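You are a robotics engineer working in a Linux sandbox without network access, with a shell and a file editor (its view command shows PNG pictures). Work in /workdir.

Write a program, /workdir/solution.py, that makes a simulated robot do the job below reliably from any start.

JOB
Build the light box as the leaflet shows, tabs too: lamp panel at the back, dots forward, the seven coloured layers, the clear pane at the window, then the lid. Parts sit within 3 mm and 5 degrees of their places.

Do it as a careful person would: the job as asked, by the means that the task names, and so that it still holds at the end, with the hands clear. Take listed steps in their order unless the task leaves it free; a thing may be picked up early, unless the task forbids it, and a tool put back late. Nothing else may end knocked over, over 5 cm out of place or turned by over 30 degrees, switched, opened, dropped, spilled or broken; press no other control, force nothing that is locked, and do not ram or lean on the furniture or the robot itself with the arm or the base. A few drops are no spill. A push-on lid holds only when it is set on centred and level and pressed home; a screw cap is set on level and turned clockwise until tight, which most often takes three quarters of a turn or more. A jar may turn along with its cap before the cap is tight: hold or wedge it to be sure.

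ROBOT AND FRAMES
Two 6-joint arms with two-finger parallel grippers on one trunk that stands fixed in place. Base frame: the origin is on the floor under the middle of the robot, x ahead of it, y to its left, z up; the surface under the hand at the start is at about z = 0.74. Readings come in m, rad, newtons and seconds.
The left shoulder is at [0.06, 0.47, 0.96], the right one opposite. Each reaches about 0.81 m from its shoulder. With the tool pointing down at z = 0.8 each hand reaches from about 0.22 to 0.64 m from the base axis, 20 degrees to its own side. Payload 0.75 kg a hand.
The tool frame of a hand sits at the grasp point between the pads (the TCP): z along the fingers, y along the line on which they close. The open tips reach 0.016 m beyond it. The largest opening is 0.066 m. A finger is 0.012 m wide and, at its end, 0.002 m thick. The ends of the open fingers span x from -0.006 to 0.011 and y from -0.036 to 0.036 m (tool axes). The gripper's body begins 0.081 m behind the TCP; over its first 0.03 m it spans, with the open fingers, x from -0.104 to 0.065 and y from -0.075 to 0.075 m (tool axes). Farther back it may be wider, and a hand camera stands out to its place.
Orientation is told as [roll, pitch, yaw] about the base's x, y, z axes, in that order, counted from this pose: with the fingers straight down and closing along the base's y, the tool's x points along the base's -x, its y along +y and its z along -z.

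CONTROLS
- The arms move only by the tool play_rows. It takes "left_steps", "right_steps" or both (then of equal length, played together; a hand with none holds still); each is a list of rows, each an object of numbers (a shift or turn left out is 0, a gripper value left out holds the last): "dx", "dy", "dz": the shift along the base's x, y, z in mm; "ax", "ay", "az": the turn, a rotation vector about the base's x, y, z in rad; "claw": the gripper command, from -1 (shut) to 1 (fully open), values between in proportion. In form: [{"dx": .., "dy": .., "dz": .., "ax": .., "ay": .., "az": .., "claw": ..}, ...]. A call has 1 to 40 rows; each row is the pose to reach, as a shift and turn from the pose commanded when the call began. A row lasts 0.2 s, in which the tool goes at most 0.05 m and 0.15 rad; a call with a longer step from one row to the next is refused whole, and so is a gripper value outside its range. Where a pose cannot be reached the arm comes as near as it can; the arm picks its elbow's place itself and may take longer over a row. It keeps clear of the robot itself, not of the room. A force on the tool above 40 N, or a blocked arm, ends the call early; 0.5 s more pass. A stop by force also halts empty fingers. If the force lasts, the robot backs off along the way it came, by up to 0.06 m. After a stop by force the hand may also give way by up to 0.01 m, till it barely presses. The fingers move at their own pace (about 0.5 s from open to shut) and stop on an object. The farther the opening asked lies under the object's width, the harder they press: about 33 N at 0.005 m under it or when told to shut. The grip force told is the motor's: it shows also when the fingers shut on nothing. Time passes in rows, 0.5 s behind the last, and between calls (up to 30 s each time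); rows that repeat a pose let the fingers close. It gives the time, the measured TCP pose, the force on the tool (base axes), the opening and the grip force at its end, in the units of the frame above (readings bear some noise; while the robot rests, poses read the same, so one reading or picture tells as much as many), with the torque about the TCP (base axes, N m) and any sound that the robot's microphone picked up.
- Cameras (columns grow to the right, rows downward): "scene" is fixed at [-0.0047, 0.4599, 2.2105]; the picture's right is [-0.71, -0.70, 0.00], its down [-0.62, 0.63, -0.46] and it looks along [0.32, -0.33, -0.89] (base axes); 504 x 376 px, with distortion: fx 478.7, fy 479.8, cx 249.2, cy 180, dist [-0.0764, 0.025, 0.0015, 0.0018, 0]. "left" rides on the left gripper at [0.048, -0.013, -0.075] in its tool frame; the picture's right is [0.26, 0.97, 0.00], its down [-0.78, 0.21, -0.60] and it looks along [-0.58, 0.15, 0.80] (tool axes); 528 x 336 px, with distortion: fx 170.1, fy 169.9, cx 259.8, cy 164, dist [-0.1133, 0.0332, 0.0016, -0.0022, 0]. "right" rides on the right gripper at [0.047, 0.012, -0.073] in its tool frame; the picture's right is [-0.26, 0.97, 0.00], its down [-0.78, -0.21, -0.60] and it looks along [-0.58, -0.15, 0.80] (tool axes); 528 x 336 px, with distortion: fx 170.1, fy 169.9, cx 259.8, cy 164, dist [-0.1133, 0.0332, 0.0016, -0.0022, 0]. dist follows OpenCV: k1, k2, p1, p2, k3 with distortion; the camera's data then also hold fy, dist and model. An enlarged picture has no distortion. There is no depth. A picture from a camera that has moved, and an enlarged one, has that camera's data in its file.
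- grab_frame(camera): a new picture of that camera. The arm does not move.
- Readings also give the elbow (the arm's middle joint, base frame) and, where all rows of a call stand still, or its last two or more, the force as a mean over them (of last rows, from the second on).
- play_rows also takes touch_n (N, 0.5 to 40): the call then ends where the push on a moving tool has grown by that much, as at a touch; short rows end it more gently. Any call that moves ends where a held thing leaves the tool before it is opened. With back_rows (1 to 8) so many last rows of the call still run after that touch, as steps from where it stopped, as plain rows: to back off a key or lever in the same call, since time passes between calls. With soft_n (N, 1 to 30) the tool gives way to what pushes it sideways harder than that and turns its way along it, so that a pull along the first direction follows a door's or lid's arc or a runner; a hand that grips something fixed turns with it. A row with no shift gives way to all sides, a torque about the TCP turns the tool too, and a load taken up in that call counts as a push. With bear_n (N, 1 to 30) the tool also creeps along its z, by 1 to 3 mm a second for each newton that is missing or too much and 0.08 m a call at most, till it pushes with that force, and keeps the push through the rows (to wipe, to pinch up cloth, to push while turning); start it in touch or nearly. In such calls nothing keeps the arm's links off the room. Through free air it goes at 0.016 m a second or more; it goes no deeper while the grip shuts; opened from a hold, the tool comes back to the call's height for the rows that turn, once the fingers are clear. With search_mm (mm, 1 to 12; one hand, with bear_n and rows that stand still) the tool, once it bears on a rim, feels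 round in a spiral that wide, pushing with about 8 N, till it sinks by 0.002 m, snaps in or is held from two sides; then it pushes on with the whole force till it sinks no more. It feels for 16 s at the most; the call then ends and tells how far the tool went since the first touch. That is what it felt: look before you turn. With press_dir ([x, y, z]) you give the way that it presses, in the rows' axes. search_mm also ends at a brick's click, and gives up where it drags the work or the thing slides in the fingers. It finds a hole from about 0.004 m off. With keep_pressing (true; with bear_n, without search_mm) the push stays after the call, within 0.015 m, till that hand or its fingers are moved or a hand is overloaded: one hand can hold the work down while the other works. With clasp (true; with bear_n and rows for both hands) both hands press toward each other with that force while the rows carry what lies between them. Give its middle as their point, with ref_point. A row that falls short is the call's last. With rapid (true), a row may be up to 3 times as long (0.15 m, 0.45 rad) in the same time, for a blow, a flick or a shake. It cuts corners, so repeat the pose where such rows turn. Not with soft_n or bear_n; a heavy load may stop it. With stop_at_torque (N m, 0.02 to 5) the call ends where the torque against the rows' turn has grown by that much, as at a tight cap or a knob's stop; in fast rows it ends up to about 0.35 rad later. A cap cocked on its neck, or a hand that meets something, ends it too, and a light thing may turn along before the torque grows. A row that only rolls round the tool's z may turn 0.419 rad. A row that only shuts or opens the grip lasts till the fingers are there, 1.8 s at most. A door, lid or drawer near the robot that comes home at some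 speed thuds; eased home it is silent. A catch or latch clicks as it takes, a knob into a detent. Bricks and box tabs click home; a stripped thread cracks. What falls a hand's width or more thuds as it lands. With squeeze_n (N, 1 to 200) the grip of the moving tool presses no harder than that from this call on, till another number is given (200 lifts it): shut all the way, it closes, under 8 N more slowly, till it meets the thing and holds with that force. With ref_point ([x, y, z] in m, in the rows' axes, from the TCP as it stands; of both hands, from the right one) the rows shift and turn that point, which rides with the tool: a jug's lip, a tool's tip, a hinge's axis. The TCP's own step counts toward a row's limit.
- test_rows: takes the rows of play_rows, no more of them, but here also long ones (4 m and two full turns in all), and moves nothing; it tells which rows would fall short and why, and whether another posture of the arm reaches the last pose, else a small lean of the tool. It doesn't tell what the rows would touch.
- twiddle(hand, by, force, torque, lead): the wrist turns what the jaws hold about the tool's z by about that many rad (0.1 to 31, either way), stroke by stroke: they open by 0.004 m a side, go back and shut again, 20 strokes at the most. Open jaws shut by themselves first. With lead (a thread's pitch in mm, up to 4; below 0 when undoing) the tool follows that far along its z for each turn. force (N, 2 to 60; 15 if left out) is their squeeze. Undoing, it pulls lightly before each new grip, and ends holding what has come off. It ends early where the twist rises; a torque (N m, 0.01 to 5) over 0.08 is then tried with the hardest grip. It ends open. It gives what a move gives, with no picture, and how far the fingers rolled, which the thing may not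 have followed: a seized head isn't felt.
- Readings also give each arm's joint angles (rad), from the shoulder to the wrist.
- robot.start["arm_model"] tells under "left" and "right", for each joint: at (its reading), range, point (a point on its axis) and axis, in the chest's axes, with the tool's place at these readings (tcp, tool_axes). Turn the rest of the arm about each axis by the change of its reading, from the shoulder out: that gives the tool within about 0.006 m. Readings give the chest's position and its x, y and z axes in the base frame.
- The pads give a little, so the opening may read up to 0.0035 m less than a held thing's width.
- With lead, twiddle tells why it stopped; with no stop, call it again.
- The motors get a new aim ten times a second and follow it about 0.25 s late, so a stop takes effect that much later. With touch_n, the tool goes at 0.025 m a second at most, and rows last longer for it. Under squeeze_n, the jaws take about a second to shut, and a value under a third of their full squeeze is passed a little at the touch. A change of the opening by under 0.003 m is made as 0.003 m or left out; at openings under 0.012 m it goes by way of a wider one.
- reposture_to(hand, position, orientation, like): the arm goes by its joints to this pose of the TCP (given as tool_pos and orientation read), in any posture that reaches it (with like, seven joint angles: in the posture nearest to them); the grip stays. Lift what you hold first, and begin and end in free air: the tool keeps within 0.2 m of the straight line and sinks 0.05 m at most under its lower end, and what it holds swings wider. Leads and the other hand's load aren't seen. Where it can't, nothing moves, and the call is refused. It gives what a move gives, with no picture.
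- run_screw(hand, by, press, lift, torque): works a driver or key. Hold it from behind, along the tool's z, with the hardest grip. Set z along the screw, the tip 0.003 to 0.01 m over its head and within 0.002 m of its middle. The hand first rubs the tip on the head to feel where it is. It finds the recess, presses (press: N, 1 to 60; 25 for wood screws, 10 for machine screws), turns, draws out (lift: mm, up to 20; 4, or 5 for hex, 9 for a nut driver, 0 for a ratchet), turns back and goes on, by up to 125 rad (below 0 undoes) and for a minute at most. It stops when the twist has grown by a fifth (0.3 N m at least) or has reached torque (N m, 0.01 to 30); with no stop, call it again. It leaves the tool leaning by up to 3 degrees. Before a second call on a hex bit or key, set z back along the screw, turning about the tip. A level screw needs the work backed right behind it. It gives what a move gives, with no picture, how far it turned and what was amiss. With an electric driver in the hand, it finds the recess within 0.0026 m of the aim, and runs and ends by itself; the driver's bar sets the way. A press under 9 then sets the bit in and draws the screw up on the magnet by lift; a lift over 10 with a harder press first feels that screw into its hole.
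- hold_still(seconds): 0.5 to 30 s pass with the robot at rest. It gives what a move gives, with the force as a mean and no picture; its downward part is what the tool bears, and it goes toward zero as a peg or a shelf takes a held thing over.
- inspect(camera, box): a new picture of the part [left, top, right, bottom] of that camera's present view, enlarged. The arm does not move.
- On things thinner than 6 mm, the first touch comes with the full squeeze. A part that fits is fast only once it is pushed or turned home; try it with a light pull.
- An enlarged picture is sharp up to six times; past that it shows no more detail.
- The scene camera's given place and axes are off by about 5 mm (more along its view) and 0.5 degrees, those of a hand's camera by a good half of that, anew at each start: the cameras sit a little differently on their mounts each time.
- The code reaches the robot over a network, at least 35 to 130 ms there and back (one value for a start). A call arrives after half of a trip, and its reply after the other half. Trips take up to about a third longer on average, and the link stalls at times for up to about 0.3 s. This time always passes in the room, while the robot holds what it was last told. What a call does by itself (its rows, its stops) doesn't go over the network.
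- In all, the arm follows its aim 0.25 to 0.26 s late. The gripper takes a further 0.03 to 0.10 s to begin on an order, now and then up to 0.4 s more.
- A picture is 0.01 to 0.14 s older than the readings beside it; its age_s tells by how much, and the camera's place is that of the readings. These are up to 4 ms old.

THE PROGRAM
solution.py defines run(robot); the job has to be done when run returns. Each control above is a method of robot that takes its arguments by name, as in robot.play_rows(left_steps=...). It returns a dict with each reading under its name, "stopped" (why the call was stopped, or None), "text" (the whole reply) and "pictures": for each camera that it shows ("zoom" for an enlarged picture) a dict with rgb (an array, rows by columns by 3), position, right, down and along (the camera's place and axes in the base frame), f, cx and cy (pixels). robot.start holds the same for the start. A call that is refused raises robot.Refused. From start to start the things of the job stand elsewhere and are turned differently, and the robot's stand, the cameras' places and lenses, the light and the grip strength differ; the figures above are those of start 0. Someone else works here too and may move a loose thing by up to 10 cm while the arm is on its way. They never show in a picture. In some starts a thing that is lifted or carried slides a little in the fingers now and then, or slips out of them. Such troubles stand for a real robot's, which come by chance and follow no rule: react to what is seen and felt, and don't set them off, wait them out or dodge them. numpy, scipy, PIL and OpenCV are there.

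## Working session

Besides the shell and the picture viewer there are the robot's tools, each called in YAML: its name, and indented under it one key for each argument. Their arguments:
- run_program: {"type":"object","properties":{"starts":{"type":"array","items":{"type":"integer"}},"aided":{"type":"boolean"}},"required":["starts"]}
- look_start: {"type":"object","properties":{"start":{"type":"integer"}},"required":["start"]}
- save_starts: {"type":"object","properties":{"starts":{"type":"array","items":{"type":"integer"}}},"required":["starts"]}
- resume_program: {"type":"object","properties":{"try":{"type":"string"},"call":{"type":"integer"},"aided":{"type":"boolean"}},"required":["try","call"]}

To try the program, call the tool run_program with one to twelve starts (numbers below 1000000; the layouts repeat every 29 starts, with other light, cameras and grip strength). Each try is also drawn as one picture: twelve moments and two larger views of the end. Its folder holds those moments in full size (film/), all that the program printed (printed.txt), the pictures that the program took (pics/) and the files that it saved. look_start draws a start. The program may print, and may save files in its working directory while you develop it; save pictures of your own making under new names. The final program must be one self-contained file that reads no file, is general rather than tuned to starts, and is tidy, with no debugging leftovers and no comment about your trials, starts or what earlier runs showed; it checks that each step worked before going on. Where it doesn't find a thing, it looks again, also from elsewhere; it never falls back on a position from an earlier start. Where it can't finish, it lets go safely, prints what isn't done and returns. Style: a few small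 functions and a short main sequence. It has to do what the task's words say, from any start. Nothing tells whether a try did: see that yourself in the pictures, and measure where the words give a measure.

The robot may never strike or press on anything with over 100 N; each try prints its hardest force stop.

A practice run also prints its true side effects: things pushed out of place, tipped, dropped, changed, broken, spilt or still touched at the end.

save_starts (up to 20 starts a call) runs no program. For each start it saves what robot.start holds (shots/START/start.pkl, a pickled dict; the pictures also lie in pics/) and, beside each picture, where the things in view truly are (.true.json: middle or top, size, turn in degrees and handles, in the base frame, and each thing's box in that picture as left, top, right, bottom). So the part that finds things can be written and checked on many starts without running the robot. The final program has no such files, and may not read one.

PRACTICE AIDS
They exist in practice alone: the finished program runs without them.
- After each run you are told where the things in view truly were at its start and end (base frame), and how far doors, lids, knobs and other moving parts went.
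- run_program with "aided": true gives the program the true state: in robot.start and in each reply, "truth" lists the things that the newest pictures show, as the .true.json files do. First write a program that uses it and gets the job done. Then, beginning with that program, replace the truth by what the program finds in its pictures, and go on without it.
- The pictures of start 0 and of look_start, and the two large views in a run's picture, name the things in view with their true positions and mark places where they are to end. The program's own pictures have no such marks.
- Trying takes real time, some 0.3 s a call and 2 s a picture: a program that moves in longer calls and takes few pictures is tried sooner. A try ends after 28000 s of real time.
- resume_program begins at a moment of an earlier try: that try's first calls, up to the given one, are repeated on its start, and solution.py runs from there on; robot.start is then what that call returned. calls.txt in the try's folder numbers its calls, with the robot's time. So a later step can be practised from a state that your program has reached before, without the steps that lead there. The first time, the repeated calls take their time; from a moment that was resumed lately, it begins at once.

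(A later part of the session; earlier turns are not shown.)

run_program:
  starts: [200,205,221]
  aided: true

```text
start 200: the program ran to its end; ended at 1224 s after 767 calls; force stops 0; side effects: none; picture: runs/040_start200/film.png
truly, at the start (base frame, m): clear pane middle [0.432, -0.175, 0.801], turned -90.0 degrees; purple landscape layer middle [0.492, 0.235, 0.801], turned -90.0 degrees; blue landscape layer middle [0.465, -0.175, 0.801], turned -90.0 degrees; teal landscape layer middle [0.452, 0.235, 0.801], turned -90.0 degrees; green landscape layer middle [0.502, -0.175, 0.801], turned -90.0 degrees; yellow landscape layer middle [0.572, 0.235, 0.801], turned -90.0 degrees; orange landscape layer middle [0.532, 0.235, 0.801], turned -90.0 degrees; pink landscape layer middle [0.537, -0.175, 0.801], turned -90.0 degrees; white lamp panel middle [0.612, 0.235, 0.801], turned -90.0 degrees; wooden light box lid middle [0.647, -0.149, 0.776], turned 152.0 degrees; white light box frame middle [0.495, 0.03, 0.794], turned -90.0 degrees
truly, at the end (base frame, m): clear pane middle [0.451, 0.029, 0.809], turned -90.0 degrees; purple landscape layer middle [0.461, 0.03, 0.809], turned -90.0 degrees; blue landscape layer middle [0.473, 0.03, 0.809], turned -90.0 degrees; teal landscape layer middle [0.483, 0.03, 0.809], turned -90.0 degrees; orange landscape layer middle [0.517, 0.03, 0.809], turned -90.0 degrees; wooden light box lid middle [0.494, 0.029, 0.861], turned 90.0 degrees
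Trouble: the left arm cannot reach [0.6 0.3 0.8]
Trouble: the purple layer is not where the hand should hold it
Trouble: the purple layer is not where the hand should hold it
Trouble: the lid does not go in
Trouble: the lid does not go in
The light box is built.
cpu 184 t 1224.0 calls 767 pics 303

start 205: the program ran to its end; ended at 946 s after 627 calls; force stops 0; side effects: none; picture: runs/040_start205/film.png
truly, at the start (base frame, m): clear pane middle [0.432, -0.275, 0.801], turned -90.0 degrees; purple landscape layer middle [0.492, 0.135, 0.801], turned -90.0 degrees; blue landscape layer middle [0.465, -0.275, 0.801], turned -90.0 degrees; teal landscape layer middle [0.452, 0.135, 0.801], turned -90.0 degrees; green landscape layer middle [0.502, -0.275, 0.801], turned -90.0 degrees; yellow landscape layer middle [0.572, 0.135, 0.801], turned -90.0 degrees; orange landscape layer middle [0.532, 0.135, 0.801], turned -90.0 degrees; pink landscape layer middle [0.537, -0.275, 0.801], turned -90.0 degrees; white lamp panel middle [0.612, 0.135, 0.801], turned -90.0 degrees; wooden light box lid middle [0.662, -0.195, 0.776], turned -99.0 degrees; white light box frame middle [0.495, -0.07, 0.794], turned -90.0 degrees; teal box lid flap middle [0.6, 0.814, 0.741], turned to 0.0 degrees (shut 90.0, open 0.0); teal box right lid wing middle [0.501, 0.905, 0.741], turned to 0.0 degrees (shut 90.0, open 0.0); slate project board middle [0.565, -0.07, 0.755], turned -90.0 degrees; teal box lid middle [0.6, 0.908, 0.741], turned to 0.0 degrees (shut 90.0, open 0.0)
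truly, at the end (base frame, m): clear pane middle [0.451, -0.07, 0.809], turned -90.0 degrees; purple landscape layer middle [0.462, -0.07, 0.809], turned -90.0 degrees; teal landscape layer middle [0.484, -0.07, 0.809], turned -90.0 degrees; orange landscape layer middle [0.517, -0.07, 0.809], turned -90.0 degrees; wooden light box lid middle [0.496, -0.07, 0.861], turned -90.0 degrees
truly, parts that move: teal box lid flap turns from 90 (shut) to 0 (open) degrees: 0 at the start, 0 to 0 on the way, 0 at the end; teal box right lid wing turns from 90 (shut) to 0 (open) degrees: 0 at the start, 0 to 0 on the way, 0 at the end; teal box lid turns from 90 (shut) to 0 (open) degrees: 0 at the start, 0 to 0 on the way, 0 at the end
Trouble: the left arm cannot reach [0.6 0.2 0.8]
The light box is built.
cpu 130 t 945.7 calls 627 pics 247

start 221: the program ran to its end; ended at 1060 s after 675 calls; force stops 0; side effects: scene pane is still touched; picture: runs/040_start221/film.png
truly, at the start (base frame, m): clear pane middle [0.432, -0.275, 0.801], turned -90.0 degrees; purple landscape layer middle [0.492, 0.135, 0.801], turned -90.0 degrees; blue landscape layer middle [0.465, -0.275, 0.801], turned -90.0 degrees; teal landscape layer middle [0.452, 0.135, 0.801], turned -90.0 degrees; green landscape layer middle [0.502, -0.275, 0.801], turned -90.0 degrees; yellow landscape layer middle [0.572, 0.135, 0.801], turned -90.0 degrees; orange landscape layer middle [0.532, 0.135, 0.801], turned -90.0 degrees; pink landscape layer middle [0.537, -0.275, 0.801], turned -90.0 degrees; white lamp panel middle [0.612, 0.135, 0.801], turned -90.0 degrees; wooden light box lid middle [0.656, -0.165, 0.776], turned 13.0 degrees; white light box frame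 middle [0.495, -0.07, 0.794], turned -90.0 degrees; slate project board middle [0.565, -0.07, 0.755], turned -90.0 degrees
truly, at the end (base frame, m): clear pane middle [0.444, 0.208, 1.033], turned -91.0 degrees; purple landscape layer middle [0.462, -0.07, 0.809], turned -90.0 degrees; blue landscape layer middle [0.473, -0.069, 0.809], turned -90.0 degrees; teal landscape layer middle [0.484, -0.07, 0.809], turned -90.0 degrees; green landscape layer middle [0.495, -0.069, 0.809], turned -90.0 degrees; yellow landscape layer middle [0.506, -0.07, 0.809], turned -90.0 degrees; orange landscape layer middle [0.517, -0.07, 0.809], turned -90.0 degrees; pink landscape layer middle [0.528, -0.07, 0.809], turned -90.0 degrees; white lamp panel middle [0.539, -0.069, 0.809], turned -90.0 degrees; wooden light box lid middle [0.656, -0.165, 0.776], turned 13.0 degrees; white light box frame middle [0.495, -0.07, 0.794], turned -90.0 degrees
Trouble: the left arm cannot reach [0.6 0.2 0.8]
Trouble: the left arm cannot reach [0.5 0.  1.1]
Trouble: the clear pane is not where the hand should hold it
Trouble: the clear pane is not where the hand should hold it
Trouble: the clear pane is not where the hand should hold it
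Trouble: the clear pane is not where the hand should hold it
Trouble: the clear pane is not where the hand should hold it
Trouble: the clear pane is not where the hand should hold it
Trouble: the clear pane is not where the hand should hold it
Trouble: the clear pane is not where the hand should hold it
Trouble: the left arm cannot reach [ 0.4 -0.2  1. ]
Not in place: clear pane, lid
cpu 142 t 1059.8 calls 675 pics 253
```

```bash
cd /workdir; grep -n -E "grip |TROUBLE|CAUGHT" runs/040_start221/notes.txt | cut -c1-200; echo; sed -n '/grip clear/,$p' runs/040_start221/notes.txt | cut -c1-200 | head -70
```

```text
35:[20] TROUBLE the left arm cannot reach [0.6 0.2 0.8]
70:[47] grip lamp  False [ 1.6 -1.1 -1.   7.5  5.1  1. ] [0.95, 0.94, 0.95, 0.45, 0.32, 0.38, 0.22, 0.26, 0.44, 0.24]
83:[91] grip pink  True [ -4.1   3.8   9.2 -13.8 427.7   1.3] [0.38, 0.99, 0.99, 0.99, 1.0, 1.0, 0.27, 0.32, 0.26, 0.22]
102:[156] grip orang True [  2.3   1.1   3.5   0.8 444.3  -6.6] [0.36, 1.0, 1.0, 1.0, 1.0, 1.0, 0.41, 0.41, 0.41, 0.24]
122:[224] grip yello True [ -3.5   0.6   3.9   2.4 549.7  -5.8] [0.58, 0.48, 0.43, 1.0, 0.98, 0.98, 0.42, 0.48, 0.34, 0.52]
149:[294] grip green True [ -2.2  -1.8   0.7  10.1 230.9  13. ] [0.3, 0.98, 0.98, 0.96, 0.59, 0.43, 0.49, 0.18, 0.23, 0.29]
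164:[346] grip teal  True [ -4.4   0.9   5.6  -1.5 516.3  -9.7] [0.38, 0.35, 0.98, 0.98, 0.98, 0.98, 0.34, 0.39, 0.32, 0.39]
189:[410] grip blue  True [ -0.2  -1.1   0.6  13.2 566.8   1.6] [0.27, 0.35, 0.27, 0.98, 1.0, 1.0, 0.37, 0.27, 0.25, 0.18]
200:[441] TROUBLE the left arm cannot reach [0.5 0.  1.1]
205:[452] grip blue  True [  0.9   3.4  14.7 -23.5  81.8 -12.2] [0.91, 0.92, 0.92, 0.5, 0.35, 0.32, 0.2, 0.3, 0.61, 0.58]
220:[501] grip purpl True [ -3.5   0.1   1.6   0.1 237.7  -4.4] [0.61, 0.93, 0.96, 0.96, 0.61, 0.44, 0.33, 0.38, 0.34, 0.27]
240:[549] grip clear True [  6.   -0.5   2.2   2.8 624.7  -8.3] [0.41, 0.49, 0.51, 0.72, 0.77, 0.76, 0.33, 0.39, 0.24, 0.22]
265:[571] TROUBLE the clear pane is not where the hand should hold it
270:[581] grip clear True [  3.5  -0.2  18.3   8.6 156.1   6.4] [0.44, 0.45, 0.41, 0.4, 0.38, 0.28, 0.31, 0.33, 0.23, 0.28]
284:[587] TROUBLE the clear pane is not where the hand should hold it
290:[597] grip clear True [11.  -0.2 24.3  4.  98.3  0.2] [0.52, 0.37, 0.36, 0.39, 0.36, 0.29, 0.3, 0.37, 0.18, 0.35]
304:[603] TROUBLE the clear pane is not where the hand should hold it
309:[613] grip clear True [10.9 -2.6 19.1 21.2 86.5 -6.2] [0.61, 0.67, 0.48, 0.46, 0.46, 0.31, 0.38, 0.24, 0.3, 0.42]
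316:[616] TROUBLE the clear pane is not where the hand should hold it
321:[626] grip clear True [  3.6  -0.7  19.3  10.7 166.4   1.6] [0.42, 0.49, 0.38, 0.36, 0.36, 0.3, 0.32, 0.33, 0.24, 0.24]
335:[632] TROUBLE the clear pane is not where the hand should hold it
341:[642] grip clear True [  0.2   0.9  11.1 -15.8 302.3  -1.9] [0.43, 0.42, 0.45, 0.41, 0.4, 0.26, 0.27, 0.29, 0.35, 0.28]
348:[645] TROUBLE the clear pane is not where the hand should hold it
353:[656] grip clear True [10.7 -1.1 19.1 12.3 83.8  3.9] [0.62, 0.66, 0.41, 0.43, 0.49, 0.46, 0.19, 0.36, 0.33, 0.29]
360:[659] TROUBLE the clear pane is not where the hand should hold it
365:[669] grip clear True [ -9.3   3.2  12.9 -45.1 490.2   8.1] [0.48, 0.44, 0.34, 0.38, 0.51, 0.38, 0.29, 0.32, 0.35, 0.26]
372:[672] TROUBLE the clear pane is not where the hand should hold it

[549] grip clear True [  6.   -0.5   2.2   2.8 624.7  -8.3] [0.41, 0.49, 0.51, 0.72, 0.77, 0.76, 0.33, 0.39, 0.24, 0.22]
[552] held clear [  -0.1  -19.6  152.8 -617.9   17.1    7.3] [  3.9  -2.5   4.4   2.2 616.7  -0.9] [0.77] [0.81]
[555] held clear [  -1.6  -20.   152.7 -621.9   20.    39.9] [  4.   -2.5   4.5 -24.6 621.1 -19.7] [0.78] [0.79]
[557]   poor clear pane 1 [-0.1  1.   0.8 13.4 -7.3  4.3] 0.63
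[557]   poor clear pane 1 [ -0.1   1.2   1.6  16.3 -13.3   4.4] 0.63
[557]   poor clear pane 2.5 [-0.9  2.3 -1.5 36.6  9.6  8. ] 0.69
[557]   poor clear pane 2.5 [-1.   2.1 -2.2 39.3 13.3  5.4] 0.67
[557]   poor clear pane 6 [-2.4  2.3 -1.6 38.3 26.4  4.2] 0.67
[557]   poor clear pane 6 [-2.5  2.3 -1.5 38.2 26.8  3.7] 0.65
[557] held clear [  -3.8  -20.7  154.6 -634.5   11.9    1.3] [  2.2   1.9   3.8  10.3 633.2  -0.9] [0.71] [0.78]
[559] held clear [  -3.6  -19.2  153.7 -627.6   13.8    0.7] [  2.4   1.6   5.    9.4 626.3   0.9] [0.73] [0.75]
[561] held clear [  -3.3  -19.4  154.2 -627.6   12.6    3.1] [  2.2   1.3   4.4   8.4 626.4  -1.6] [0.82] [0.76]
[568]   poor clear pane 1 [  2.   -3.3   7.7  27.    3.2 -18.1] 0.65
[568]   poor clear pane 1 [  1.7  -8.5   4.1  76.6  14.1 -24.8] 0.56
[568]   poor clear pane 2.5 [  3.  -29.2  -1.7 127.7  -4.1  -1.8] 0.63
[568]   poor clear pane 2.5 [  1.9 -24.6  -1.4  95.9  -2.4 -18.7] 0.68
[568]   poor clear pane 6 [   4.1  -24.     2.4   86.4   67.4 -316.2] 0.55
[568]   poor clear pane 6 [  -2.1  -25.4    1.4   83.4   47.4 -306.4] 0.59
[568] held clear [-29.5  -8.2 155.5 -58.5 101.5 -40.3] [   0.3  -16.8    1.6   77.5 -403.3  -49.1] [0.72] [0.85]
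[571]   poor clear pane 1 [ -6.9   2.   -2.7 -10.2 -51.5 -17.9] 0.29
[571]   poor clear pane 1 [ -5.4   5.7  -2.8 -42.8 -47.5  -8.5] 0.25
[571]   poor clear pane 2.5 [  -2.4   19.1    2.4 -111.9   33.5  -30.6] 0.42
[571]   poor clear pane 2.5 [  -6.    19.8   -0.3 -117.2    3.7  -25.7] 0.42
[571]   poor clear pane 6 [  7.1  18.8  18.1 -76.1 111.5 151.8] 0.35
[571]   poor clear pane 6 [   4.9   23.2   18.8 -117.9   92.8  156.5] 0.46
[571] TROUBLE the clear pane is not where the hand should hold it
[576] calib right [-0. -0.  0.] 1.0
[577] find frame 1.34/0.88 0.72/0.44 0.74/0.31
[577]   at [493.9 -70.9 748.5  -3.   -3.6  10.7]
[578] frame scene [491.3 -71.  748.   -0.   -0.   10.3] 0.9
[581] grip clear True [  3.5  -0.2  18.3   8.6 156.1   6.4] [0.44, 0.45, 0.41, 0.4, 0.38, 0.28, 0.31, 0.33, 0.23, 0.28]
[584]   poor clear pane 1 [ 30.1  -1.6  -7.2  -5.  125.6 -24.5] 0.42
[584]   poor clear pane 1 [ 31.7  -2.5 -11.4  -7.7 128.3 -33.6] 0.52
[584]   poor clear pane 2.5 [  12.2  -13.7   -6.7   59.  -150.3  -87.8] 0.64
[584]   poor clear pane 2.5 [   7.   -16.8   -2.6   75.9 -155.1  -94.7] 0.65
[584]   poor clear pane 6 [  50.9   97.    23.9 -775.7  -24.5 -113.8] 0.27
[584]   poor clear pane 6 [  52.8   94.9   38.4 -749.6  -93.3  -92.1] 0.4
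[584] held clear [-15.4  13.6 146.7  -3.  123.   -3.9] [ 26.2  -7.2  11.9  91.2   2.2 -89.4] [0.68] [0.87]
[587]   poor clear pane 1 [ -2.1   3.8   0.7 -25.7 -10.2 -12.9] 0.39
[587]   poor clear pane 1 [ -9.6   6.5   0.8 -35.8 -64.6   1. ] 0.29
[587]   poor clear pane 2.5 [ -22.4    4.5   18.4   -0.2 -182.4    4.3] 0.42
[587]   poor clear pane 2.5 [ -24.1    4.5   19.6   -1.7 -194.     7.1] 0.45
[587]   poor clear pane 6 [ 25.2  12.2  -5.8 -53.3 152.4 157.5] 0.56
[587]   poor clear pane 6 [ 25.9  11.9  -6.  -52.9 157.4 154.6] 0.57
[587] TROUBLE the clear pane is not where the hand should hold it
[592] calib right [-0. -0.  0.] 1.0
[593] find frame 1.34/0.86 0.81/0.83 0.76/0.45
[593]   at [491.5 -70.7 748.5  -2.9   1.    9.8]
[594] frame scene [491.2 -71.2 748.    0.   -0.   10.4] 0.91
[597]   poor right hand 1 [ -3.6  14.2   7.2 -65.7 -74.7 130.7] 0.58
[597] grip clear True [11.  -0.2 24.3  4.  98.3  0.2] [0.52, 0.37, 0.36, 0.39, 0.36, 0.29, 0.3, 0.37, 0.18, 0.35]
[600]   poor clear pane 1 [  5.8 -14.   -6.8  64.6 -97.2 -56.8] 0.64
[600]   poor clear pane 1 [  8.1 -17.2 -11.6  75.5 -98.5 -71.9] 0.59
[600]   poor clear pane 2.5 [  5.7 -14.7  -7.   70.3 -96.1 -82.6] 0.64
[600]   poor clear pane 2.5 [  7.6 -18.2 -11.6  82.9 -94.8 -94. ] 0.55
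[600]   poor clear pane 6 [  -1.3   59.6   -4.2 -284.9  -81.1  373.9] 0.49
[600]   poor clear pane 6 [  -4.1   56.5  -10.3 -273.1 -102.4  351.1] 0.66
[600] held clear [  60.4    8.   158.7  -18.7 -446.6    6.1] [  24.1   22.1   17.2 -293.1  -17.   341.8] [0.69] [0.87]
[603]   poor clear pane 1 [10.6 -5.1  0.5 35.1 77.3  4.7] 0.44
[603]   poor clear pane 1 [11.1 -4.4  0.2 31.  85.3 15.8] 0.38
[603]   poor clear pane 2.5 [ 14.8  -4.3   0.6  31.5 113.1  13.1] 0.41
[603]   poor clear pane 2.5 [12.7 -4.   0.8 29.1 94.8  2.5] 0.34
[603]   poor clear pane 6 [  1.1  -0.2  14.9 -35.3 -45.5  80.8] 0.42
[603]   poor clear pane 6 [  0.6  -0.2  15.3 -35.6 -49.3  82.3] 0.38
[603] TROUBLE the clear pane is not where the hand should hold it
[607] calib right [ 0.   0.  -0.1] 1.0
[609] find frame 1.11/0.92 0.91/0.75 0.86/0.39
[609]   at [476.9 -59.4 744.6  68.6  73.9 -78.2]
[610] frame right [509.6 -89.8 748.    0.    0.  -45.5] 0.93
[613] grip clear True [10.9 -2.6 19.1 21.2 86.5 -6.2] [0.61, 0.67, 0.48, 0.46, 0.46, 0.31, 0.38, 0.24, 0.3, 0.42]
```

```bash
cd /workdir; grep -n -E "grip |TROUBLE|CAUGHT" runs/040_start200/notes.txt | cut -c1-200; echo; sed -n '/grip purpl/,/grip clear/p' runs/040_start200/notes.txt | cut -c1-200 | head -70
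```

```text
41:[20] TROUBLE the left arm cannot reach [0.6 0.3 0.8]
84:[51] grip lamp  False [-1.  -0.  -2.5  4.3 -2.4  0.7] [0.94, 0.94, 0.92, 0.32, 0.3, 0.43, 0.28, 0.2, 0.24, 0.26]
101:[88] grip pink  True [ -1.    0.9   5.9  -8.2 414.9   2.3] [0.41, 0.98, 0.96, 0.96, 0.94, 0.58, 0.59, 0.2, 0.56, 0.56]
121:[155] grip orang True [ -0.5   0.5   1.8   5.6 297.7  -8. ] [0.53, 0.98, 0.98, 0.98, 0.98, 0.35, 0.44, 0.33, 0.23, 0.36]
135:[204] grip yello True [  0.   -0.2   8.    3.8 572.9  -4.1] [0.38, 0.41, 0.39, 0.99, 0.99, 0.98, 0.38, 0.32, 0.31, 0.2]
174:[275] grip green False [ -1.   -1.9   1.7   8.1 172.5   8.2] [0.98, 1.0, 1.0, 0.98, 0.41, 0.39, 0.33, 0.35, 0.24, 0.28]
180:[292] CAUGHT [ 0.2 -0.5  0. ]
194:[320] grip teal  True [  1.4   0.6   6.    0.4 510.5  -9.4] [0.54, 0.33, 0.43, 1.0, 1.0, 1.0, 0.27, 0.37, 0.42, 0.24]
236:[382] grip blue  True [  0.2  -2.3  -3.9  23.4 573.4  -7.8] [0.36, 0.37, 0.43, 0.98, 1.0, 1.0, 0.28, 0.25, 0.3, 0.31]
283:[458] grip purpl True [  5.8   0.    6.3   3.1 532.1  -2.2] [0.47, 0.52, 0.53, 1.0, 1.0, 1.0, 0.62, 0.36, 0.55, 0.26]
324:[493] TROUBLE the purple layer is not where the hand should hold it
329:[504] grip purpl False [ -1.2   2.2  -0.  -22.5  -3.7  -4. ] [1.0, 1.0, 0.55, 0.31, 0.39, 0.37, 0.29, 0.21, 0.29, 0.28]
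343:[510] TROUBLE the purple layer is not where the hand should hold it
348:[520] grip purpl False [ -2.2   0.6   2.3 -13.5  -2.2  -2.7] [0.99, 0.99, 0.99, 0.34, 0.34, 0.31, 0.31, 0.42, 0.32, 0.29]
357:[534] CAUGHT [-1.  1.  0.]
366:[565] grip clear True [  4.3  -1.7   1.2  19.3 645.1 -24.6] [0.42, 0.41, 0.45, 0.74, 0.77, 0.78, 0.71, 0.25, 0.23, 0.32]
412:[647] CAUGHT [-0.3 -1.   0. ]
418:[657] CAUGHT [-0.  -0.4  0. ]
428:[671] CAUGHT [-0.3  0.4  0. ]
432:[677] CAUGHT [-0.2 -0.4  0. ]
434:[679] TROUBLE the lid does not go in
457:[725] CAUGHT [-0.5  0.3  0. ]
458:[725] TROUBLE the lid does not go in
476:[750] CAUGHT [-0.4 -0.3  0. ]

[458] grip purpl True [  5.8   0.    6.3   3.1 532.1  -2.2] [0.47, 0.52, 0.53, 1.0, 1.0, 1.0, 0.62, 0.36, 0.55, 0.26]
[461] held purpl [  3.1  24.5 158.7 541.2   5.1   6.7] [  5.7   0.3   6.4   8.9 537.8 -10. ] [0.99] [0.89]
[464] held purpl [  4.5  24.  158.7 537.7  -7.3   7.2] [  5.7   0.5   6.7   0.5 534.3  -0.9] [0.91] [0.87]
[466] held purpl [  4.6  23.9 158.4 538.   -6.4   6.9] [  5.8   0.7   7.    1.4 534.6  -1.3] [0.88] [0.86]
[468] held purpl [  4.6  24.1 158.3 540.4  -4.8   6.9] [  5.8   0.9   7.1   2.3 537.   -2.6] [0.95] [0.84]
[470] held purpl [  4.6  24.2 158.3 540.3  -5.1   7. ] [  5.9   0.9   6.9   2.2 536.9  -2.4] [0.87] [0.84]
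[477] held purpl [ -6.1   7.1 157.   29.9  11.8  25.1] [   1.3   -0.5    0.8   -7.3 -323.7   -1.4] [0.99] [0.79]
[480]   poor purple layer 1 [ -1.5  -1.3  -1.4  15.6 -13.8  -7.1] 0.67
[480]   poor purple layer 1 [ -1.8  -1.3  -1.7  18.5 -13.5  -8.1] 0.62
[480]   poor purple layer 2.5 [ -2.8  -1.2  -1.5  19.3 -12.3  -8.9] 0.65
[480]   poor purple layer 2.5 [-2.7 -1.2 -1.7 19.6 -9.9 -8.7] 0.65
[480]   poor purple layer 6 [-3.2 -1.2 -2.1 20.  -1.  -9.1] 0.61
[480]   poor purple layer 6 [-3.3 -1.2 -2.1 19.6 -0.9 -9.1] 0.61
[480] held purpl [ -4.7   7.8 159.5  43.1  -7.1  22.3] [   0.7   -0.2   -0.7    8.8 -336.7  -12.1] [0.64] [0.76]
[482]   poor purple layer 1 [-0.  -0.1 -0.8 -0.6  5.2  0.3] 0.67
[482]   poor purple layer 1 [ 0.  -0.1 -1.1 -0.5 10.2  0.2] 0.68
[482]   poor purple layer 2.5 [ -4.9  -0.4   2.2 -10.3  -8.6 -13.9] 0.57
[482]   poor purple layer 2.5 [ -5.6  -0.4   2.5 -10.6 -10.6 -16.4] 0.54
[482]   poor purple layer 6 [-1.  -0.  -1.2  0.5 17.4 -0.7] 0.65
[482]   poor purple layer 6 [-1.2 -0.  -1.1  0.5 16.5 -0.8] 0.63
[482] held purpl [ -4.6   7.4 160.6  31.4  -7.3  22.5] [  -0.7   -0.2   -2.     8.8 -325.   -12.2] [0.69] [0.78]
[484]   poor purple layer 1 [-0.2 -0.2 -0.4  0.1 -3.5  0.8] 0.65
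[484]   poor purple layer 1 [-0.  -0.2 -0.6 -0.1 -2.8  1.1] 0.64
[484]   poor purple layer 2.5 [-0.2 -0.2 -0.4 -0.3 -4.6  0.9] 0.63
[484]   poor purple layer 2.5 [ 0.  -0.2 -0.5 -0.4 -4.   1.2] 0.62
[484]   poor purple layer 6 [ 18.9  -0.   11.2  29.4 178.3 -57.6] 0.51
[484]   poor purple layer 6 [ 18.4  -2.5  11.1  59.  172.9 -72.6] 0.41
[484] held purpl [ -4.5   7.2 161.   34.4  -6.7  21.5] [  -0.5   -0.4   -2.5    9.  -328.   -11.1] [0.65] [0.8]
[486]   poor purple layer 1 [-0.6  0.  -0.4  0.4 -3.3 -1.1] 0.59
[486]   poor purple layer 1 [-0.9  0.  -0.3  1.  -3.4 -1.3] 0.58
[486]   poor purple layer 2.5 [-0.4 -0.  -0.7  1.4  3.9 -1. ] 0.57
[486]   poor purple layer 2.5 [-0.5 -0.  -0.4  2.1  0.6 -1.4] 0.6
[486]   poor purple layer 6 [ 19.7  -3.8   4.3  49.1 146.8 -81.6] 0.41
[486]   poor purple layer 6 [ 21.6  -2.2   4.8  41.4 159.5 -81.5] 0.61
[486] held purpl [  -2.    -8.9  144.6 -131.1  -87.    70.6] [   5.1    1.1    1.6   35.9 -161.3  -99.5] [0.75] [0.73]
[493]   poor purple layer 1 [ -3.5 -11.7  11.5  73.7  24.4   1.6] 0.41
[493]   poor purple layer 1 [ -2.  -13.3  10.2  83.3  15.8   8.5] 0.46
[493]   poor purple layer 2.5 [ -4.  -12.7  11.7  95.5  30.7 -55.8] 0.42
[493]   poor purple layer 2.5 [ -3.3 -13.3  10.9 102.9  30.1 -55. ] 0.42
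[493]   poor purple layer 6 [ 57.2  28.6  66.5  -9.2 -39.8 352.6] 0.37
[493]   poor purple layer 6 [ 60.1  27.7  73.6 -17.9 -90.1 333.6] 0.39
[493] TROUBLE the purple layer is not where the hand should hold it
[498] calib right [ 0.  0. -0.] 0.86
[500] find frame 1.16/0.92 0.83/0.39 0.82/0.25
[500]   at [491.5  19.7 741.4 -17.8  14.7   5.1]
[501] frame right [499.7  28.4 748.   -0.    0.    6.5] 0.93
[504] grip purpl False [ -1.2   2.2  -0.  -22.5  -3.7  -4. ] [1.0, 1.0, 0.55, 0.31, 0.39, 0.37, 0.29, 0.21, 0.29, 0.28]
[507]   poor purple layer 1 [  1.2  -8.1   6.9  47.8 -13.2 -14. ] 0.55
[507]   poor purple layer 1 [  1.2  -8.5   6.8  49.  -12.4 -18.3] 0.54
[507]   poor purple layer 2.5 [   1.7   21.5  -16.7 -123.3  136.8   59. ] 0.55
[507]   poor purple layer 2.5 [   1.7   23.1  -19.2 -123.7  169.1   83.2] 0.66
[507]   poor purple layer 6 [  59.2   27.8   65.8 -124.3   60.1  -19.2] 0.25
[507]   poor purple layer 6 [  70.5   24.5   60.9 -104.1  187.   -21.5] 0.41
[507] held purpl [  25.5   15.6  160.3  171.2 -169.   -19.6] [   3.2    4.     6.  -201.7   -1.9  156.8] [0.72] [0.89]
[510]   poor purple layer 1 [ 6.3 -9.9  1.9 72.5 49.9 10.6] 0.37
[510]   poor purple layer 1 [  8.3 -15.4   3.3 108.2  49.5 -38.3] 0.47
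[510]   poor purple layer 2.5 [ 15.5 -15.7   2.3 115.9 106.1 -60.7] 0.56
[510]   poor purple layer 2.5 [ 16.3 -15.9   2.4 113.8 109.4 -65.1] 0.53
[510]   poor purple layer 6 [  3.9 -10.6   7.1  12.  -12.4   1.1] 0.35
[510]   poor purple layer 6 [  5.5 -13.2   7.9  27.5  -3.5  -3.2] 0.39
[510] TROUBLE the purple layer is not where the hand should hold it
[515] calib right [-0.1 -0.   0.2] 0.9
[516] find frame 1.07/0.90 0.81/0.38 0.82/0.34
[516]   at [495.5  25.9 749.    1.4  -1.    4.4]
[517] frame scene [495.5  25.3 748.    0.    0.    3.5] 0.89
[520] grip purpl False [ -2.2   0.6   2.3 -13.5  -2.2  -2.7] [0.99, 0.99, 0.99, 0.34, 0.34, 0.31, 0.31, 0.42, 0.32, 0.29]
[524]   poor purple layer 1 [  0.4  -4.5   0.3  44.5 -21.9   5.9] 0.57
[524]   poor purple layer 1 [  0.4  -4.7   0.7  49.9 -26.5   5.7] 0.55
[524] held purpl [-19.7   9.5 137.7  -1.6 121.9 -75.5] [  0.4  -3.4  -1.1 -49.6  -9.4 113.4] [0.41, 0.78] [0.75, 0.87]
[528]   poor purple layer 1 [-0.4  0.3 -0.8  2.4 -5.3  3.3] 0.59
```

```bash
cd /workdir; sed -n '/grip clear/,$p' runs/040_start200/notes.txt | grep -v poor | cut -c1-170 | tail -n 105
```

```text
[565] grip clear True [  4.3  -1.7   1.2  19.3 645.1 -24.6] [0.42, 0.41, 0.45, 0.74, 0.77, 0.78, 0.71, 0.25, 0.23, 0.32]
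[568] held clear [  -3.2  -23.5  159.2 -639.2   31.6   10.7] [  3.7  -1.6   2.7   1.2 637.9   9.6] [0.81] [0.82]
[571] held clear [  -5.2  -23.5  159.2 -632.7   21.2   29.1] [  4.1   0.7   2.2  -6.2 631.8 -10.3] [0.84] [0.78]
[573] held clear [  -5.   -24.5  159.7 -637.7   19.3   27.7] [  4.1   0.8   1.6  -3.9 636.7 -10.8] [0.71] [0.74]
[575] held clear [  -5.5  -23.4  159.5 -637.1   19.6   20.5] [  3.6   1.5   2.5   1.5 636.   -5.9] [0.72] [0.75]
[577] held clear [  -5.5  -23.7  159.4 -637.9   17.3   20.9] [  3.8   1.7   2.4   2.6 636.9  -7.9] [0.7] [0.71]
[584] held clear [  1.    1.4 149.9 -34.2  10.3  -0.9] [   1.2    0.5    0.5   15.7 -412.4   -7.8] [0.71] [0.87]
[587] held clear [  3.2  -2.4 153.7 -51.3 -10.2   3.6] [  -2.1    0.7   -0.6   -3.3 -429.5    1.5] [0.81] [0.82]
[589] held clear [  3.2  -1.8 154.5 -45.5  -8.9   3.1] [  -2.6    0.9   -1.8   -1.9 -423.7    1.1] [0.73] [0.81]
[591] held clear [  3.6  -2.  154.7 -49.2 -14.9   3.3] [  -2.5    0.8   -1.7   -6.7 -427.4    4.7] [0.76] [0.82]
[593] held clear [  3.7  -2.5 155.  -51.4 -13.4   0.6] [  -2.9    1.2   -1.7   -3.9 -429.6    5.9] [0.79] [0.82]
[601] held clear [  4.3 -13.3 125.4  -1.4  -7.9 -10.9] [ 1.  -0.2  3.   3.4 -4.1 -1.6] [0.7, 0.82] [0.85, 0.78]
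[605] held clear [  0.5 -11.7  87.9 -81.5  -1.6   3.6] [ 0.4 -0.1  3.   2.  75.6 -7.5] [0.76, 0.72] [0.84, 0.8]
[608] held clear [  0.9  -0.8  91.4  -6.1 -24.1  -6.6] [  0.1   0.6   3.   25.9  77.1 -22.2] [0.57, 0.77] [0.81, 0.78]
[611] held clear [-0.9 -0.7 75.1  1.9 22.7 -6.6] [ 0.3  0.4  3.2 14.6 72.   2.6] [0.62, 0.86] [0.82, 0.79]
[617] seated True [-0.1  0.1  0.1  1.  -0.7  1. ] 0.69 [0.2 0.1 0.2]
[627] find lid 0.79/0.87 0.71/0.87 0.58/0.87
[627]   at [ 648.3 -154.   747.4   -0.    -0.  1077.9]
[629] ease 0.58
[635] knob [ 0.6  1.4 -1.3 -4.4  9.3  2.4]
[637] eases 0.56
[641] held lid [ 13.4  -8.   56.   22.8 -22.9  19. ]  [0.93] [0.71]
[643] held lid [ -5.2   0.4  36.2 -17.4   6.  -10. ]  [0.82] [0.73]
[645] held lid [ 0.1 -0.4 11.3 -1.9 -0.1 -5.7]  [0.86] [0.85]
[647] held lid [  0.6   2.1   6.4 -25.8  -8.7  -5. ]  [0.85] [0.82]
[647] CAUGHT [-0.3 -1.   0. ]
[649] held lid [ 0.1  1.7 16.6 -8.9 -2.4 -1.5]  [0.85] [0.82]
[651] held lid [ 1.9  0.7 11.1 14.   0.3  2.3]  [0.83] [0.82]
[653] held lid [ 1.2 -2.4 13.5 -1.5 -3.6  0.4]  [0.84] [0.85]
[655] held lid [ 0.5 -0.6 11.  -0.9  2.9 -1.1]  [0.83] [0.84]
[657] held lid [ -0.3  -0.1   4.7 -29.  -57.3 -10.6]  [0.78] [0.82]
[657] CAUGHT [-0.  -0.4  0. ]
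[659] held lid [-1.  -0.4 14.1 18.5 17.   7.8]  [0.77] [0.81]
[661] held lid [ 0.6 -2.1 12.4  0.3  1.6 -3.3]  [0.83] [0.83]
[663] held lid [-1.8 -0.1 10.2 -1.2  4.7  5.2]  [0.81] [0.79]
[665] held lid [ 1.   3.3 11.2 34.  -5.1 12.7]  [0.74] [0.83]
[667] held lid [ -0.1  -4.5  14.  -25.3   1.9  -8.3]  [0.88] [0.81]
[669] held lid [-1.3 -0.5  9.6 -1.1  1.4  5.4]  [0.84] [0.74]
[671] held lid [  0.5  -1.2   0.8 -10.5  10.6  -7.1]  [0.83] [0.8]
[671] CAUGHT [-0.3  0.4  0. ]
[673] held lid [-0.1  1.  16.8 -3.3 -5.  -2.9]  [0.87] [0.84]
[675] held lid [-0.3  0.1 13.2  6.3  1.3 -4.7]  [0.8] [0.83]
[677] held lid [  0.    1.1   6.2 -35.1  -5.2  -0.8]  [0.82] [0.81]
[677] CAUGHT [-0.2 -0.4  0. ]
[679] held lid [ 1.9  2.4 11.7 19.5 -3.3  6.8]  [0.81] [0.85]
[679] TROUBLE the lid does not go in
[683] calib left [ 0. -0. -0.] 0.92
[686] find frame 1.08/0.90 0.82/0.34 0.82/0.30
[686]   at [495.8  25.3 749.5   0.6  -0.1   4.5]
[687] frame scene [496.   24.7 748.    0.    0.    3.8] 0.88
[689] eases 0.63
[693] held lid [  4.5  -6.8  62.8  59.5  -9.1 -38.9]  [0.95] [0.68]
[695] held lid [-6.6  4.  34.3 -7.7 -4.1 -7.9]  [0.88] [0.74]
[697] held lid [-1.5  0.6 11.7  2.8 -1.4  8.1]  [0.89] [0.79]
[699] held lid [-0.6 -1.  13.2 -4.1  3.2 -8. ]  [0.88] [0.77]
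[701] held lid [ 1.4  1.9 11.8 15.6 -3.4  0.7]  [0.89] [0.8]
[703] held lid [-0.4  0.1 11.8 -1.2 -1.1 16. ]  [0.83] [0.8]
[705] held lid [-1.7  0.9 12.   2.6 -2.2  3.1]  [0.79] [0.79]
[707] held lid [ 1.9  2.4 12.2 13.8  1.4 -3.4]  [0.83] [0.73]
[709] held lid [ -0.5  -3.1  16.2 -22.4   2.5 -14.4]  [0.88] [0.77]
[711] held lid [-2.4  1.4 12.3  3.9  1.8  1.4]  [0.85] [0.8]
[713] held lid [ -1.3  -2.3  10.4 -15.    1.2  -2.1]  [0.88] [0.77]
[715] held lid [ 0.5 -2.8  8.6 -8.2  1.7  6.7]  [0.87] [0.76]
[717] held lid [ 1.9  0.9 17.8  7.4 -5.1 -3.5]  [0.87] [0.71]
[719] held lid [ 0.8  4.4 13.4 18.6 -0.2 -2.8]  [0.78] [0.8]
[721] held lid [  0.2  -1.4  17.  -11.3  -1.9  -1.5]  [0.94] [0.74]
[723] held lid [ 1.7  0.7 11.6 -0.8  0.5 -3.4]  [0.89] [0.71]
[725] held lid [ 0.9 -0.5  3.2 -1.9 55.8  3.6]  [0.86] [0.76]
[725] CAUGHT [-0.5  0.3  0. ]
[725] TROUBLE the lid does not go in
[729] calib left [-0. -0. -0.] 0.94
[733] find frame 1.07/0.86 0.90/0.37 0.90/0.32
[733]   at [491.   31.9 744.7  -0.6  16.4   4.6]
[734] frame left [499.5  32.3 748.   -0.    0.   -0. ] 0.88
[736] eases 0.59
[740] held lid [ 7.7  2.9 59.3 15.6 -7.   2.9]  [0.87] [0.67]
[742] held lid [-2.   2.6 35.2 -9.6  0.6 -3.1]  [0.87] [0.75]
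[744] held lid [-0.7  2.2 12.3  6.   1.1 -9.2]  [0.88] [0.79]
[746] held lid [  1.    0.   16.2 -10.6  -4.7   1.1]  [0.89] [0.75]
[748] held lid [-0.8 -0.  13.7  3.9  0.1 -5.6]  [0.88] [0.75]
[750] held lid [  0.9   0.6   4.3 -47.9  -5.1  -0.7]  [0.86] [0.77]
[750] CAUGHT [-0.4 -0.3  0. ]
[752] held lid [ 2.   1.5 11.7  9.4  0.4 -3.9]  [0.87] [0.78]
[754] held lid [ 0.5 -1.8 13.8 -7.8  0.1  4.1]  [0.89] [0.76]
[756] held lid [ 0.1 -1.2 12.4 -2.6  3.   0.1]  [0.86] [0.8]
[758] held lid [ -0.1  -0.9  -0.2 -10.4  -4.4  -3. ]  [0.86] [0.76]
[763] seated True [ 0.1 -0.6 -0.5 -6.8 -4.8 -2.5] 0.89 [0.2 0.8 1.3]
```

```bash
cd /workdir; sed -n 1,40p dev/truth.py; sed -n 1,20p dev/pics.py; cat /tmp/calls.py; cat dev/replay.py; cat dev/bias.py
```

```text
import sys,glob,pickle
d=glob.glob(f'/workdir/runs/{sys.argv[1]}*')[0]
st,C=pickle.load(open(d+'/log.pkl','rb')); last={}
for i,r in enumerate([st]+[c[2] for c in C]):
    out=[]
    for t in r.get('truth') or []:
        if 'centre' not in t or 'tilt' not in t: continue
        v=(t['centre'],t['yaw'],t['tilt']); n=t['name'].split(); n=n[-1] if n[-1] in('lid','frame','pane','board') else n[1] if n[1]=='lamp' else n[0]
        if n in last and last[n]!=v and (len(sys.argv)<3 or n in sys.argv[2:]): out.append(f"{n} {[round(1000*x) for x in v[0]]} {v[1]} {v[2]}")
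        last[n]=v
    if out: print(i,'; '.join(out))
"""pics.py RUN call[:x0,y0,x1,y1] ... -> /tmp/a.png"""
import sys,glob,cv2,numpy as np,os,pickle; sys.path.insert(0,'/workdir/dev')
from sheet import sheet
d=glob.glob(f'/workdir/runs/{sys.argv[1]}*')[0]
st,C=pickle.load(open(d+'/log.pkl','rb'))
files=sorted((f for f in glob.glob(d+'/pics/*.png') if '/000_' not in f),key=lambda f:int(os.path.basename(f).split('_')[0]))
at={}
for i,c in enumerate(C):
    for p in c[2]['pictures']: at[i+1]=files.pop(0)
ims=[]
for a in sys.argv[2:]:
    n,*box=a.split(':'); im=cv2.imread(at[int(n)])
    if box: x0,y0,x1,y1=map(int,box[0].split(',')); im=im[y0:y1,x0:x1]
    ims.append(np.uint8(255*(im/255.)**.7))
n=len(ims); sheet(ims,2 if n<5 else 3,size=(760,482) if n<5 else (600,381),labels=sys.argv[2:])
import pickle,numpy as np,sys,glob
d=glob.glob(f'/workdir/runs/{sys.argv[1]}*')[0]
st,C=pickle.load(open(d+'/log.pkl','rb'))
for i in range(int(sys.argv[2]),int(sys.argv[3])+1):
    n,k,r=C[i-1]
    if n=='play_rows':
        h='left' if 'left_steps' in k else 'right'
        print(i,h,len(k[h+'_steps']),k[h+'_steps'][-1].get('claw'),round(r['t']),np.round(r[h+'_tool_pos'],3),np.round(r[h+'_orientation'],2),r[h+'_opening'],np.round(np.array(r[h+'_joint angles'])[[0,1,3,4,5,6]],2),r[h+'_elbow'],(r['stopped'] or '')[:30])
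"""replay.py RUN [calls to draw...]: runs /workdir/solution.py on the logged replies"""
import sys,pickle,glob,cv2,os,importlib.util,numpy as np
sys.path.insert(0,'/workdir/dev')
from dbg import ov; from sheet import sheet
class End(BaseException): pass
def load(path):
    sp=importlib.util.spec_from_file_location('S',path); S=importlib.util.module_from_spec(sp); sp.loader.exec_module(S); return S
class Replay:
    replay=True
    class Refused(Exception): pass
    def __init__(s,d,last=1e9):
        s.d=d; s.start,s.calls=pickle.load(open(d+'/log.pkl','rb')); s.i=0; s.last=last
        s.files=sorted((f for f in glob.glob(d+'/pics/*.png') if '/000_' not in f),key=lambda f:int(os.path.basename(f).split('_')[0]))
    def __getattr__(s,name):
        def call(**k):
            if s.i>=min(len(s.calls),s.last): raise End
            n,kk,r=s.calls[s.i]; s.i+=1
            if n!=name: print('diverged at',s.i,n,name); raise End
            r=dict(r); r['pictures']={c:dict(p,rgb=cv2.imread(s.files.pop(0))[:,:,::-1]) for c,p in r['pictures'].items()}
            return r
        return call
if __name__=='__main__':
    d=glob.glob(f'/workdir/runs/{sys.argv[1]}*')[0]; want=[int(a) for a in sys.argv[2:]]
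    S=load(d+'/solution.py' if os.environ.get('OLD') else '/workdir/solution.py'); ims={}; R=Replay(d,max(want) if want else 1e9)
    if want and not os.environ.get('V'): S.note=lambda *a:None; S.VERBOSE=False
    def hook(views,things,mover,blinds):
        for j,v in enumerate(views):
            if not hasattr(v,'n'): v.n=len(S.CALLS)-(len(views)-1-j)
            if v.n in want:
                v.all=getattr(v,'all',[])+[t for t in things if t not in getattr(v,'all',[])]
                ims[v.n]=ov(v,v.all,blinds)
    S.HOOK=hook
    try: S.run(R)
    except End: pass
    if ims: sheet(list(ims.values()),2 if len(ims)<5 else 3,size=(800,508) if len(ims)<5 else (640,406),labels=list(ims))
import re,glob,sys,numpy as np,pickle
from scipy.spatial.transform import Rotation as R
np.set_printoptions(precision=2,suppress=True)
order=['lamp','pink','orang','yello','green','teal','blue','purpl','clear']
allc={}
for d in sorted(sum((glob.glob(f'/workdir/runs/{a}*') for a in sys.argv[1:]),[])):
    st,C=pickle.load(open(d+'/log.pkl','rb')); E=[]
    for l in open(d+'/notes.txt'):
        m=re.match(r'\[(\d+)\] held (\w+) +\[([^\]]*)\]',l)
        if not m: continue
        v=np.array(m[3].split(),float); T=C[int(m[1])-1][2].get('truth') or []
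        f=[t for t in T if 'frame' in t['name']]; key={'lid':'box lid'}.get(m[2],m[2]); o=[t for t in T if key in t['name'] and 'flap' not in t['name']]
        if not f or not o: continue
        rel=(np.array(o[0]['centre'])-f[0]['centre'])*1000+[0,0,46.5]
        if m[2]=='lid':
            if v[2]<20: E.append(v[:3]+[0,0,85]+R.from_rotvec(v[3:]/1000).apply([0,0,28.5])-rel)
        elif 85<v[2]<100:
            allc.setdefault(m[2] in('lamp','orang','yello','teal','purpl'),[]).append(v[:3]+[(4-order.index(m[2]))*11,0,8]+R.from_rotvec(v[3:]/1000).apply([0,0,53.5])-rel)
    if E: print(d[14:],len(E),np.mean(E,0),np.std(E,0))
for k,v in allc.items(): print('left' if k else 'right',len(v),np.mean(v,0),np.std(v,0))
```

```bash
cd /workdir; python dev/bias.py 040; python dev/truth.py 040_start200 frame lid | tail -n 60 | cut -c1-120; python /tmp/calls.py 040_start200 640 680
```

```text
040_start200 41 [ 0.88  0.02 -1.34] [0.5  1.15 0.64]
040_start205 9 [-0.09  0.43 -0.67] [0.37 0.64 0.47]
left 43 [-0.12  0.04 -0.43] [0.83 0.43 0.5 ]
right 32 [ 0.02 -0.22 -0.16] [0.45 0.29 0.37]
646 lid [495, 33, 868] 89.0 1
648 lid [495, 32, 879] 89.0 0
650 lid [496, 30, 874] 90.0 1
652 lid [495, 28, 876] 89.0 0
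654 lid [494, 29, 874] 89.0 1
656 lid [493, 30, 865] 89.0 3
658 lid [494, 30, 876] 90.0 2
660 lid [495, 29, 875] 90.0 1
662 lid [492, 30, 872] 90.0 1
664 lid [494, 29, 874] 90.0 1
666 lid [494, 27, 876] 89.0 1
668 lid [493, 30, 872] 89.0 1
670 lid [495, 30, 863] 89.0 1
672 lid [495, 31, 878] 89.0 1
674 lid [494, 31, 875] 90.0 1
676 lid [494, 32, 868] 90.0 1
678 lid [495, 30, 875] 89.0 1
680 lid [495, 30, 874] 89.0 1
681 lid [495, 30, 872] 89.0 1
682 lid [495, 29, 872] 89.0 1
684 lid [496, 31, 975] 89.0 1
685 lid [453, -273, 1026] 177.0 1
688 lid [452, -273, 1026] 177.0 1
689 lid [448, -277, 1011] 174.0 0
691 lid [459, 33, 934] 90.0 2
692 lid [496, 25, 925] 86.0 3
694 lid [487, 35, 897] 89.0 1
696 lid [493, 31, 874] 90.0 0
698 lid [493, 31, 876] 89.0 1
700 lid [495, 31, 875] 90.0 0
702 lid [494, 29, 875] 90.0 1
704 lid [493, 29, 875] 89.0 1
705 lid [492, 29, 875] 89.0 1
706 lid [496, 29, 875] 88.0 1
708 lid [493, 29, 879] 89.0 1
710 lid [492, 30, 875] 89.0 1
712 lid [493, 28, 872] 89.0 1
714 lid [495, 28, 870] 90.0 1
716 lid [496, 32, 881] 89.0 1
718 lid [495, 32, 876] 89.0 1
720 lid [495, 29, 879] 89.0 0
722 lid [496, 31, 874] 89.0 0
724 lid [497, 30, 865] 89.0 4
730 lid [499, 27, 977] 89.0 4
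731 lid [455, -281, 1020] 176.0 5
732 lid [454, -281, 1020] 175.0 4
736 lid [447, -277, 1010] 174.0 4
737 lid [446, -277, 1010] 174.0 4
738 lid [464, 42, 933] 92.0 1
739 lid [499, 34, 922] 89.0 0
741 lid [491, 34, 898] 89.0 1
743 lid [493, 32, 875] 89.0 1
745 lid [495, 31, 878] 89.0 0
747 lid [493, 31, 876] 89.0 1
749 lid [495, 32, 866] 89.0 2
751 lid [496, 30, 874] 89.0 1
753 lid [495, 29, 876] 90.0 0
755 lid [494, 30, 875] 90.0 0
757 lid [494, 29, 862] 90.0 0
759 lid [494, 29, 861] 90.0 0
640 right 4 None 1022 [0.504 0.02  0.949] [-0.02 -0.85 -0.01] 0.0206 [ 1.04  0.93  0.67 -0.8   1.18  1.23] [0.2011, -0.2319, 1.0901] 
642 right 4 None 1024 [0.489 0.029 0.929] [-0.06 -0.83 -0.  ] 0.0206 [ 1.07  0.99  0.62 -0.79  1.24  1.25] [0.197, -0.222, 1.075] 
644 right 9 None 1027 [0.494 0.026 0.904] [-0.03 -0.84 -0.01] 0.0206 [ 1.05  0.98  0.72 -0.82  1.14  1.32] [0.199, -0.2241, 1.0771] 
646 right 5 None 1030 [0.496 0.028 0.897] [-0.03 -0.85 -0.  ] 0.0206 [ 1.06  0.99  0.73 -0.84  1.12  1.34] [0.1999, -0.223, 1.075] 
648 right 8 None 1032 [0.496 0.027 0.908] [ 0.01 -0.85 -0.03] 0.0206 [ 1.05  0.96  0.77 -0.83  1.09  1.35] [0.199, -0.2279, 1.085] 
650 right 7 None 1035 [0.497 0.024 0.903] [ 0.02 -0.85 -0.03] 0.0206 [ 1.04  0.94  0.81 -0.84  1.06  1.37] [0.199, -0.2299, 1.0888] 
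652 right 7 None 1038 [0.496 0.023 0.905] [ 0.   -0.85 -0.02] 0.0206 [ 1.05  0.94  0.81 -0.84  1.08  1.36] [0.1977, -0.2299, 1.0901] 
654 right 7 None 1040 [0.496 0.024 0.903] [ 0.   -0.84 -0.02] 0.0206 [ 1.05  0.95  0.79 -0.84  1.09  1.36] [0.1992, -0.2288, 1.0862] 
656 right 5 None 1042 [0.493 0.026 0.894] [-0.02 -0.86  0.  ] 0.0206 [ 1.05  0.95  0.82 -0.86  1.06  1.38] [0.1979, -0.2281, 1.0861] 
658 right 8 None 1045 [0.496 0.024 0.905] [ 0.03 -0.8  -0.02] 0.0206 [ 1.03  0.92  0.81 -0.77  1.06  1.31] [0.201, -0.2338, 1.0939] 
660 right 7 None 1048 [0.496 0.024 0.904] [ 0.   -0.81 -0.  ] 0.0206 [ 1.04  0.94  0.79 -0.79  1.08  1.31] [0.201, -0.2311, 1.0882] 
662 right 7 None 1050 [0.494 0.025 0.901] [-0.01 -0.81  0.  ] 0.0206 [ 1.04  0.95  0.78 -0.78  1.09  1.3 ] [0.2, -0.2301, 1.0871] 
664 right 7 None 1053 [0.496 0.024 0.904] [ 0.   -0.81 -0.  ] 0.0206 [ 1.04  0.94  0.79 -0.79  1.08  1.31] [0.201, -0.231, 1.0879] 
666 right 7 None 1055 [0.495 0.023 0.906] [-0.04 -0.81  0.01] 0.0206 [ 1.04  0.96  0.74 -0.78  1.13  1.28] [0.2009, -0.228, 1.083] 
668 right 7 None 1058 [0.495 0.025 0.901] [-0.01 -0.81  0.  ] 0.0206 [ 1.04  0.96  0.77 -0.78  1.1   1.3 ] [0.2009, -0.2291, 1.0852] 
670 right 5 None 1060 [0.497 0.025 0.892] [-0.01 -0.82  0.  ] 0.0206 [ 1.04  0.97  0.78 -0.8   1.08  1.32] [0.202, -0.2281, 1.081] 
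672 right 8 None 1063 [0.496 0.026 0.907] [ 0.01 -0.83 -0.01] 0.0206 [ 1.04  0.94  0.79 -0.81  1.08  1.32] [0.2, -0.2301, 1.0889] 
674 right 7 None 1065 [0.496 0.025 0.904] [ 0.02 -0.83 -0.01] 0.0206 [ 1.04  0.93  0.81 -0.81  1.06  1.33] [0.2, -0.2311, 1.0908] 
676 right 6 None 1068 [0.496 0.027 0.896] [-0.01 -0.84  0.03] 0.0206 [ 1.04  0.95  0.81 -0.83  1.05  1.33] [0.2001, -0.2288, 1.0859] 
678 right 7 None 1070 [0.497 0.025 0.904] [ 0.04 -0.84 -0.02] 0.021 [ 1.04  0.91  0.86 -0.83  1.02  1.36] [0.1991, -0.2339, 1.0961] 
680 left 5 None 1072 [0.415 0.197 1.01 ] [-0.01 -0.84 -1.07] 0.0658 [ 0.46 -0.05  2.03  0.86  0.62 -1.2 ] [0.0991, 0.4509, 1.2632] 
```

```bash
cd /workdir; time OLD=1 python dev/replay.py 040_start200 645 665 667 709 2>&1 | tail -n 3
```

```text
Trouble: the purple layer is not where the hand should hold it
Trouble: the purple layer is not where the hand should hold it
Trouble: the lid does not go in
real	3m25.567s
user	5m31.194s
sys	0m5.210s
```

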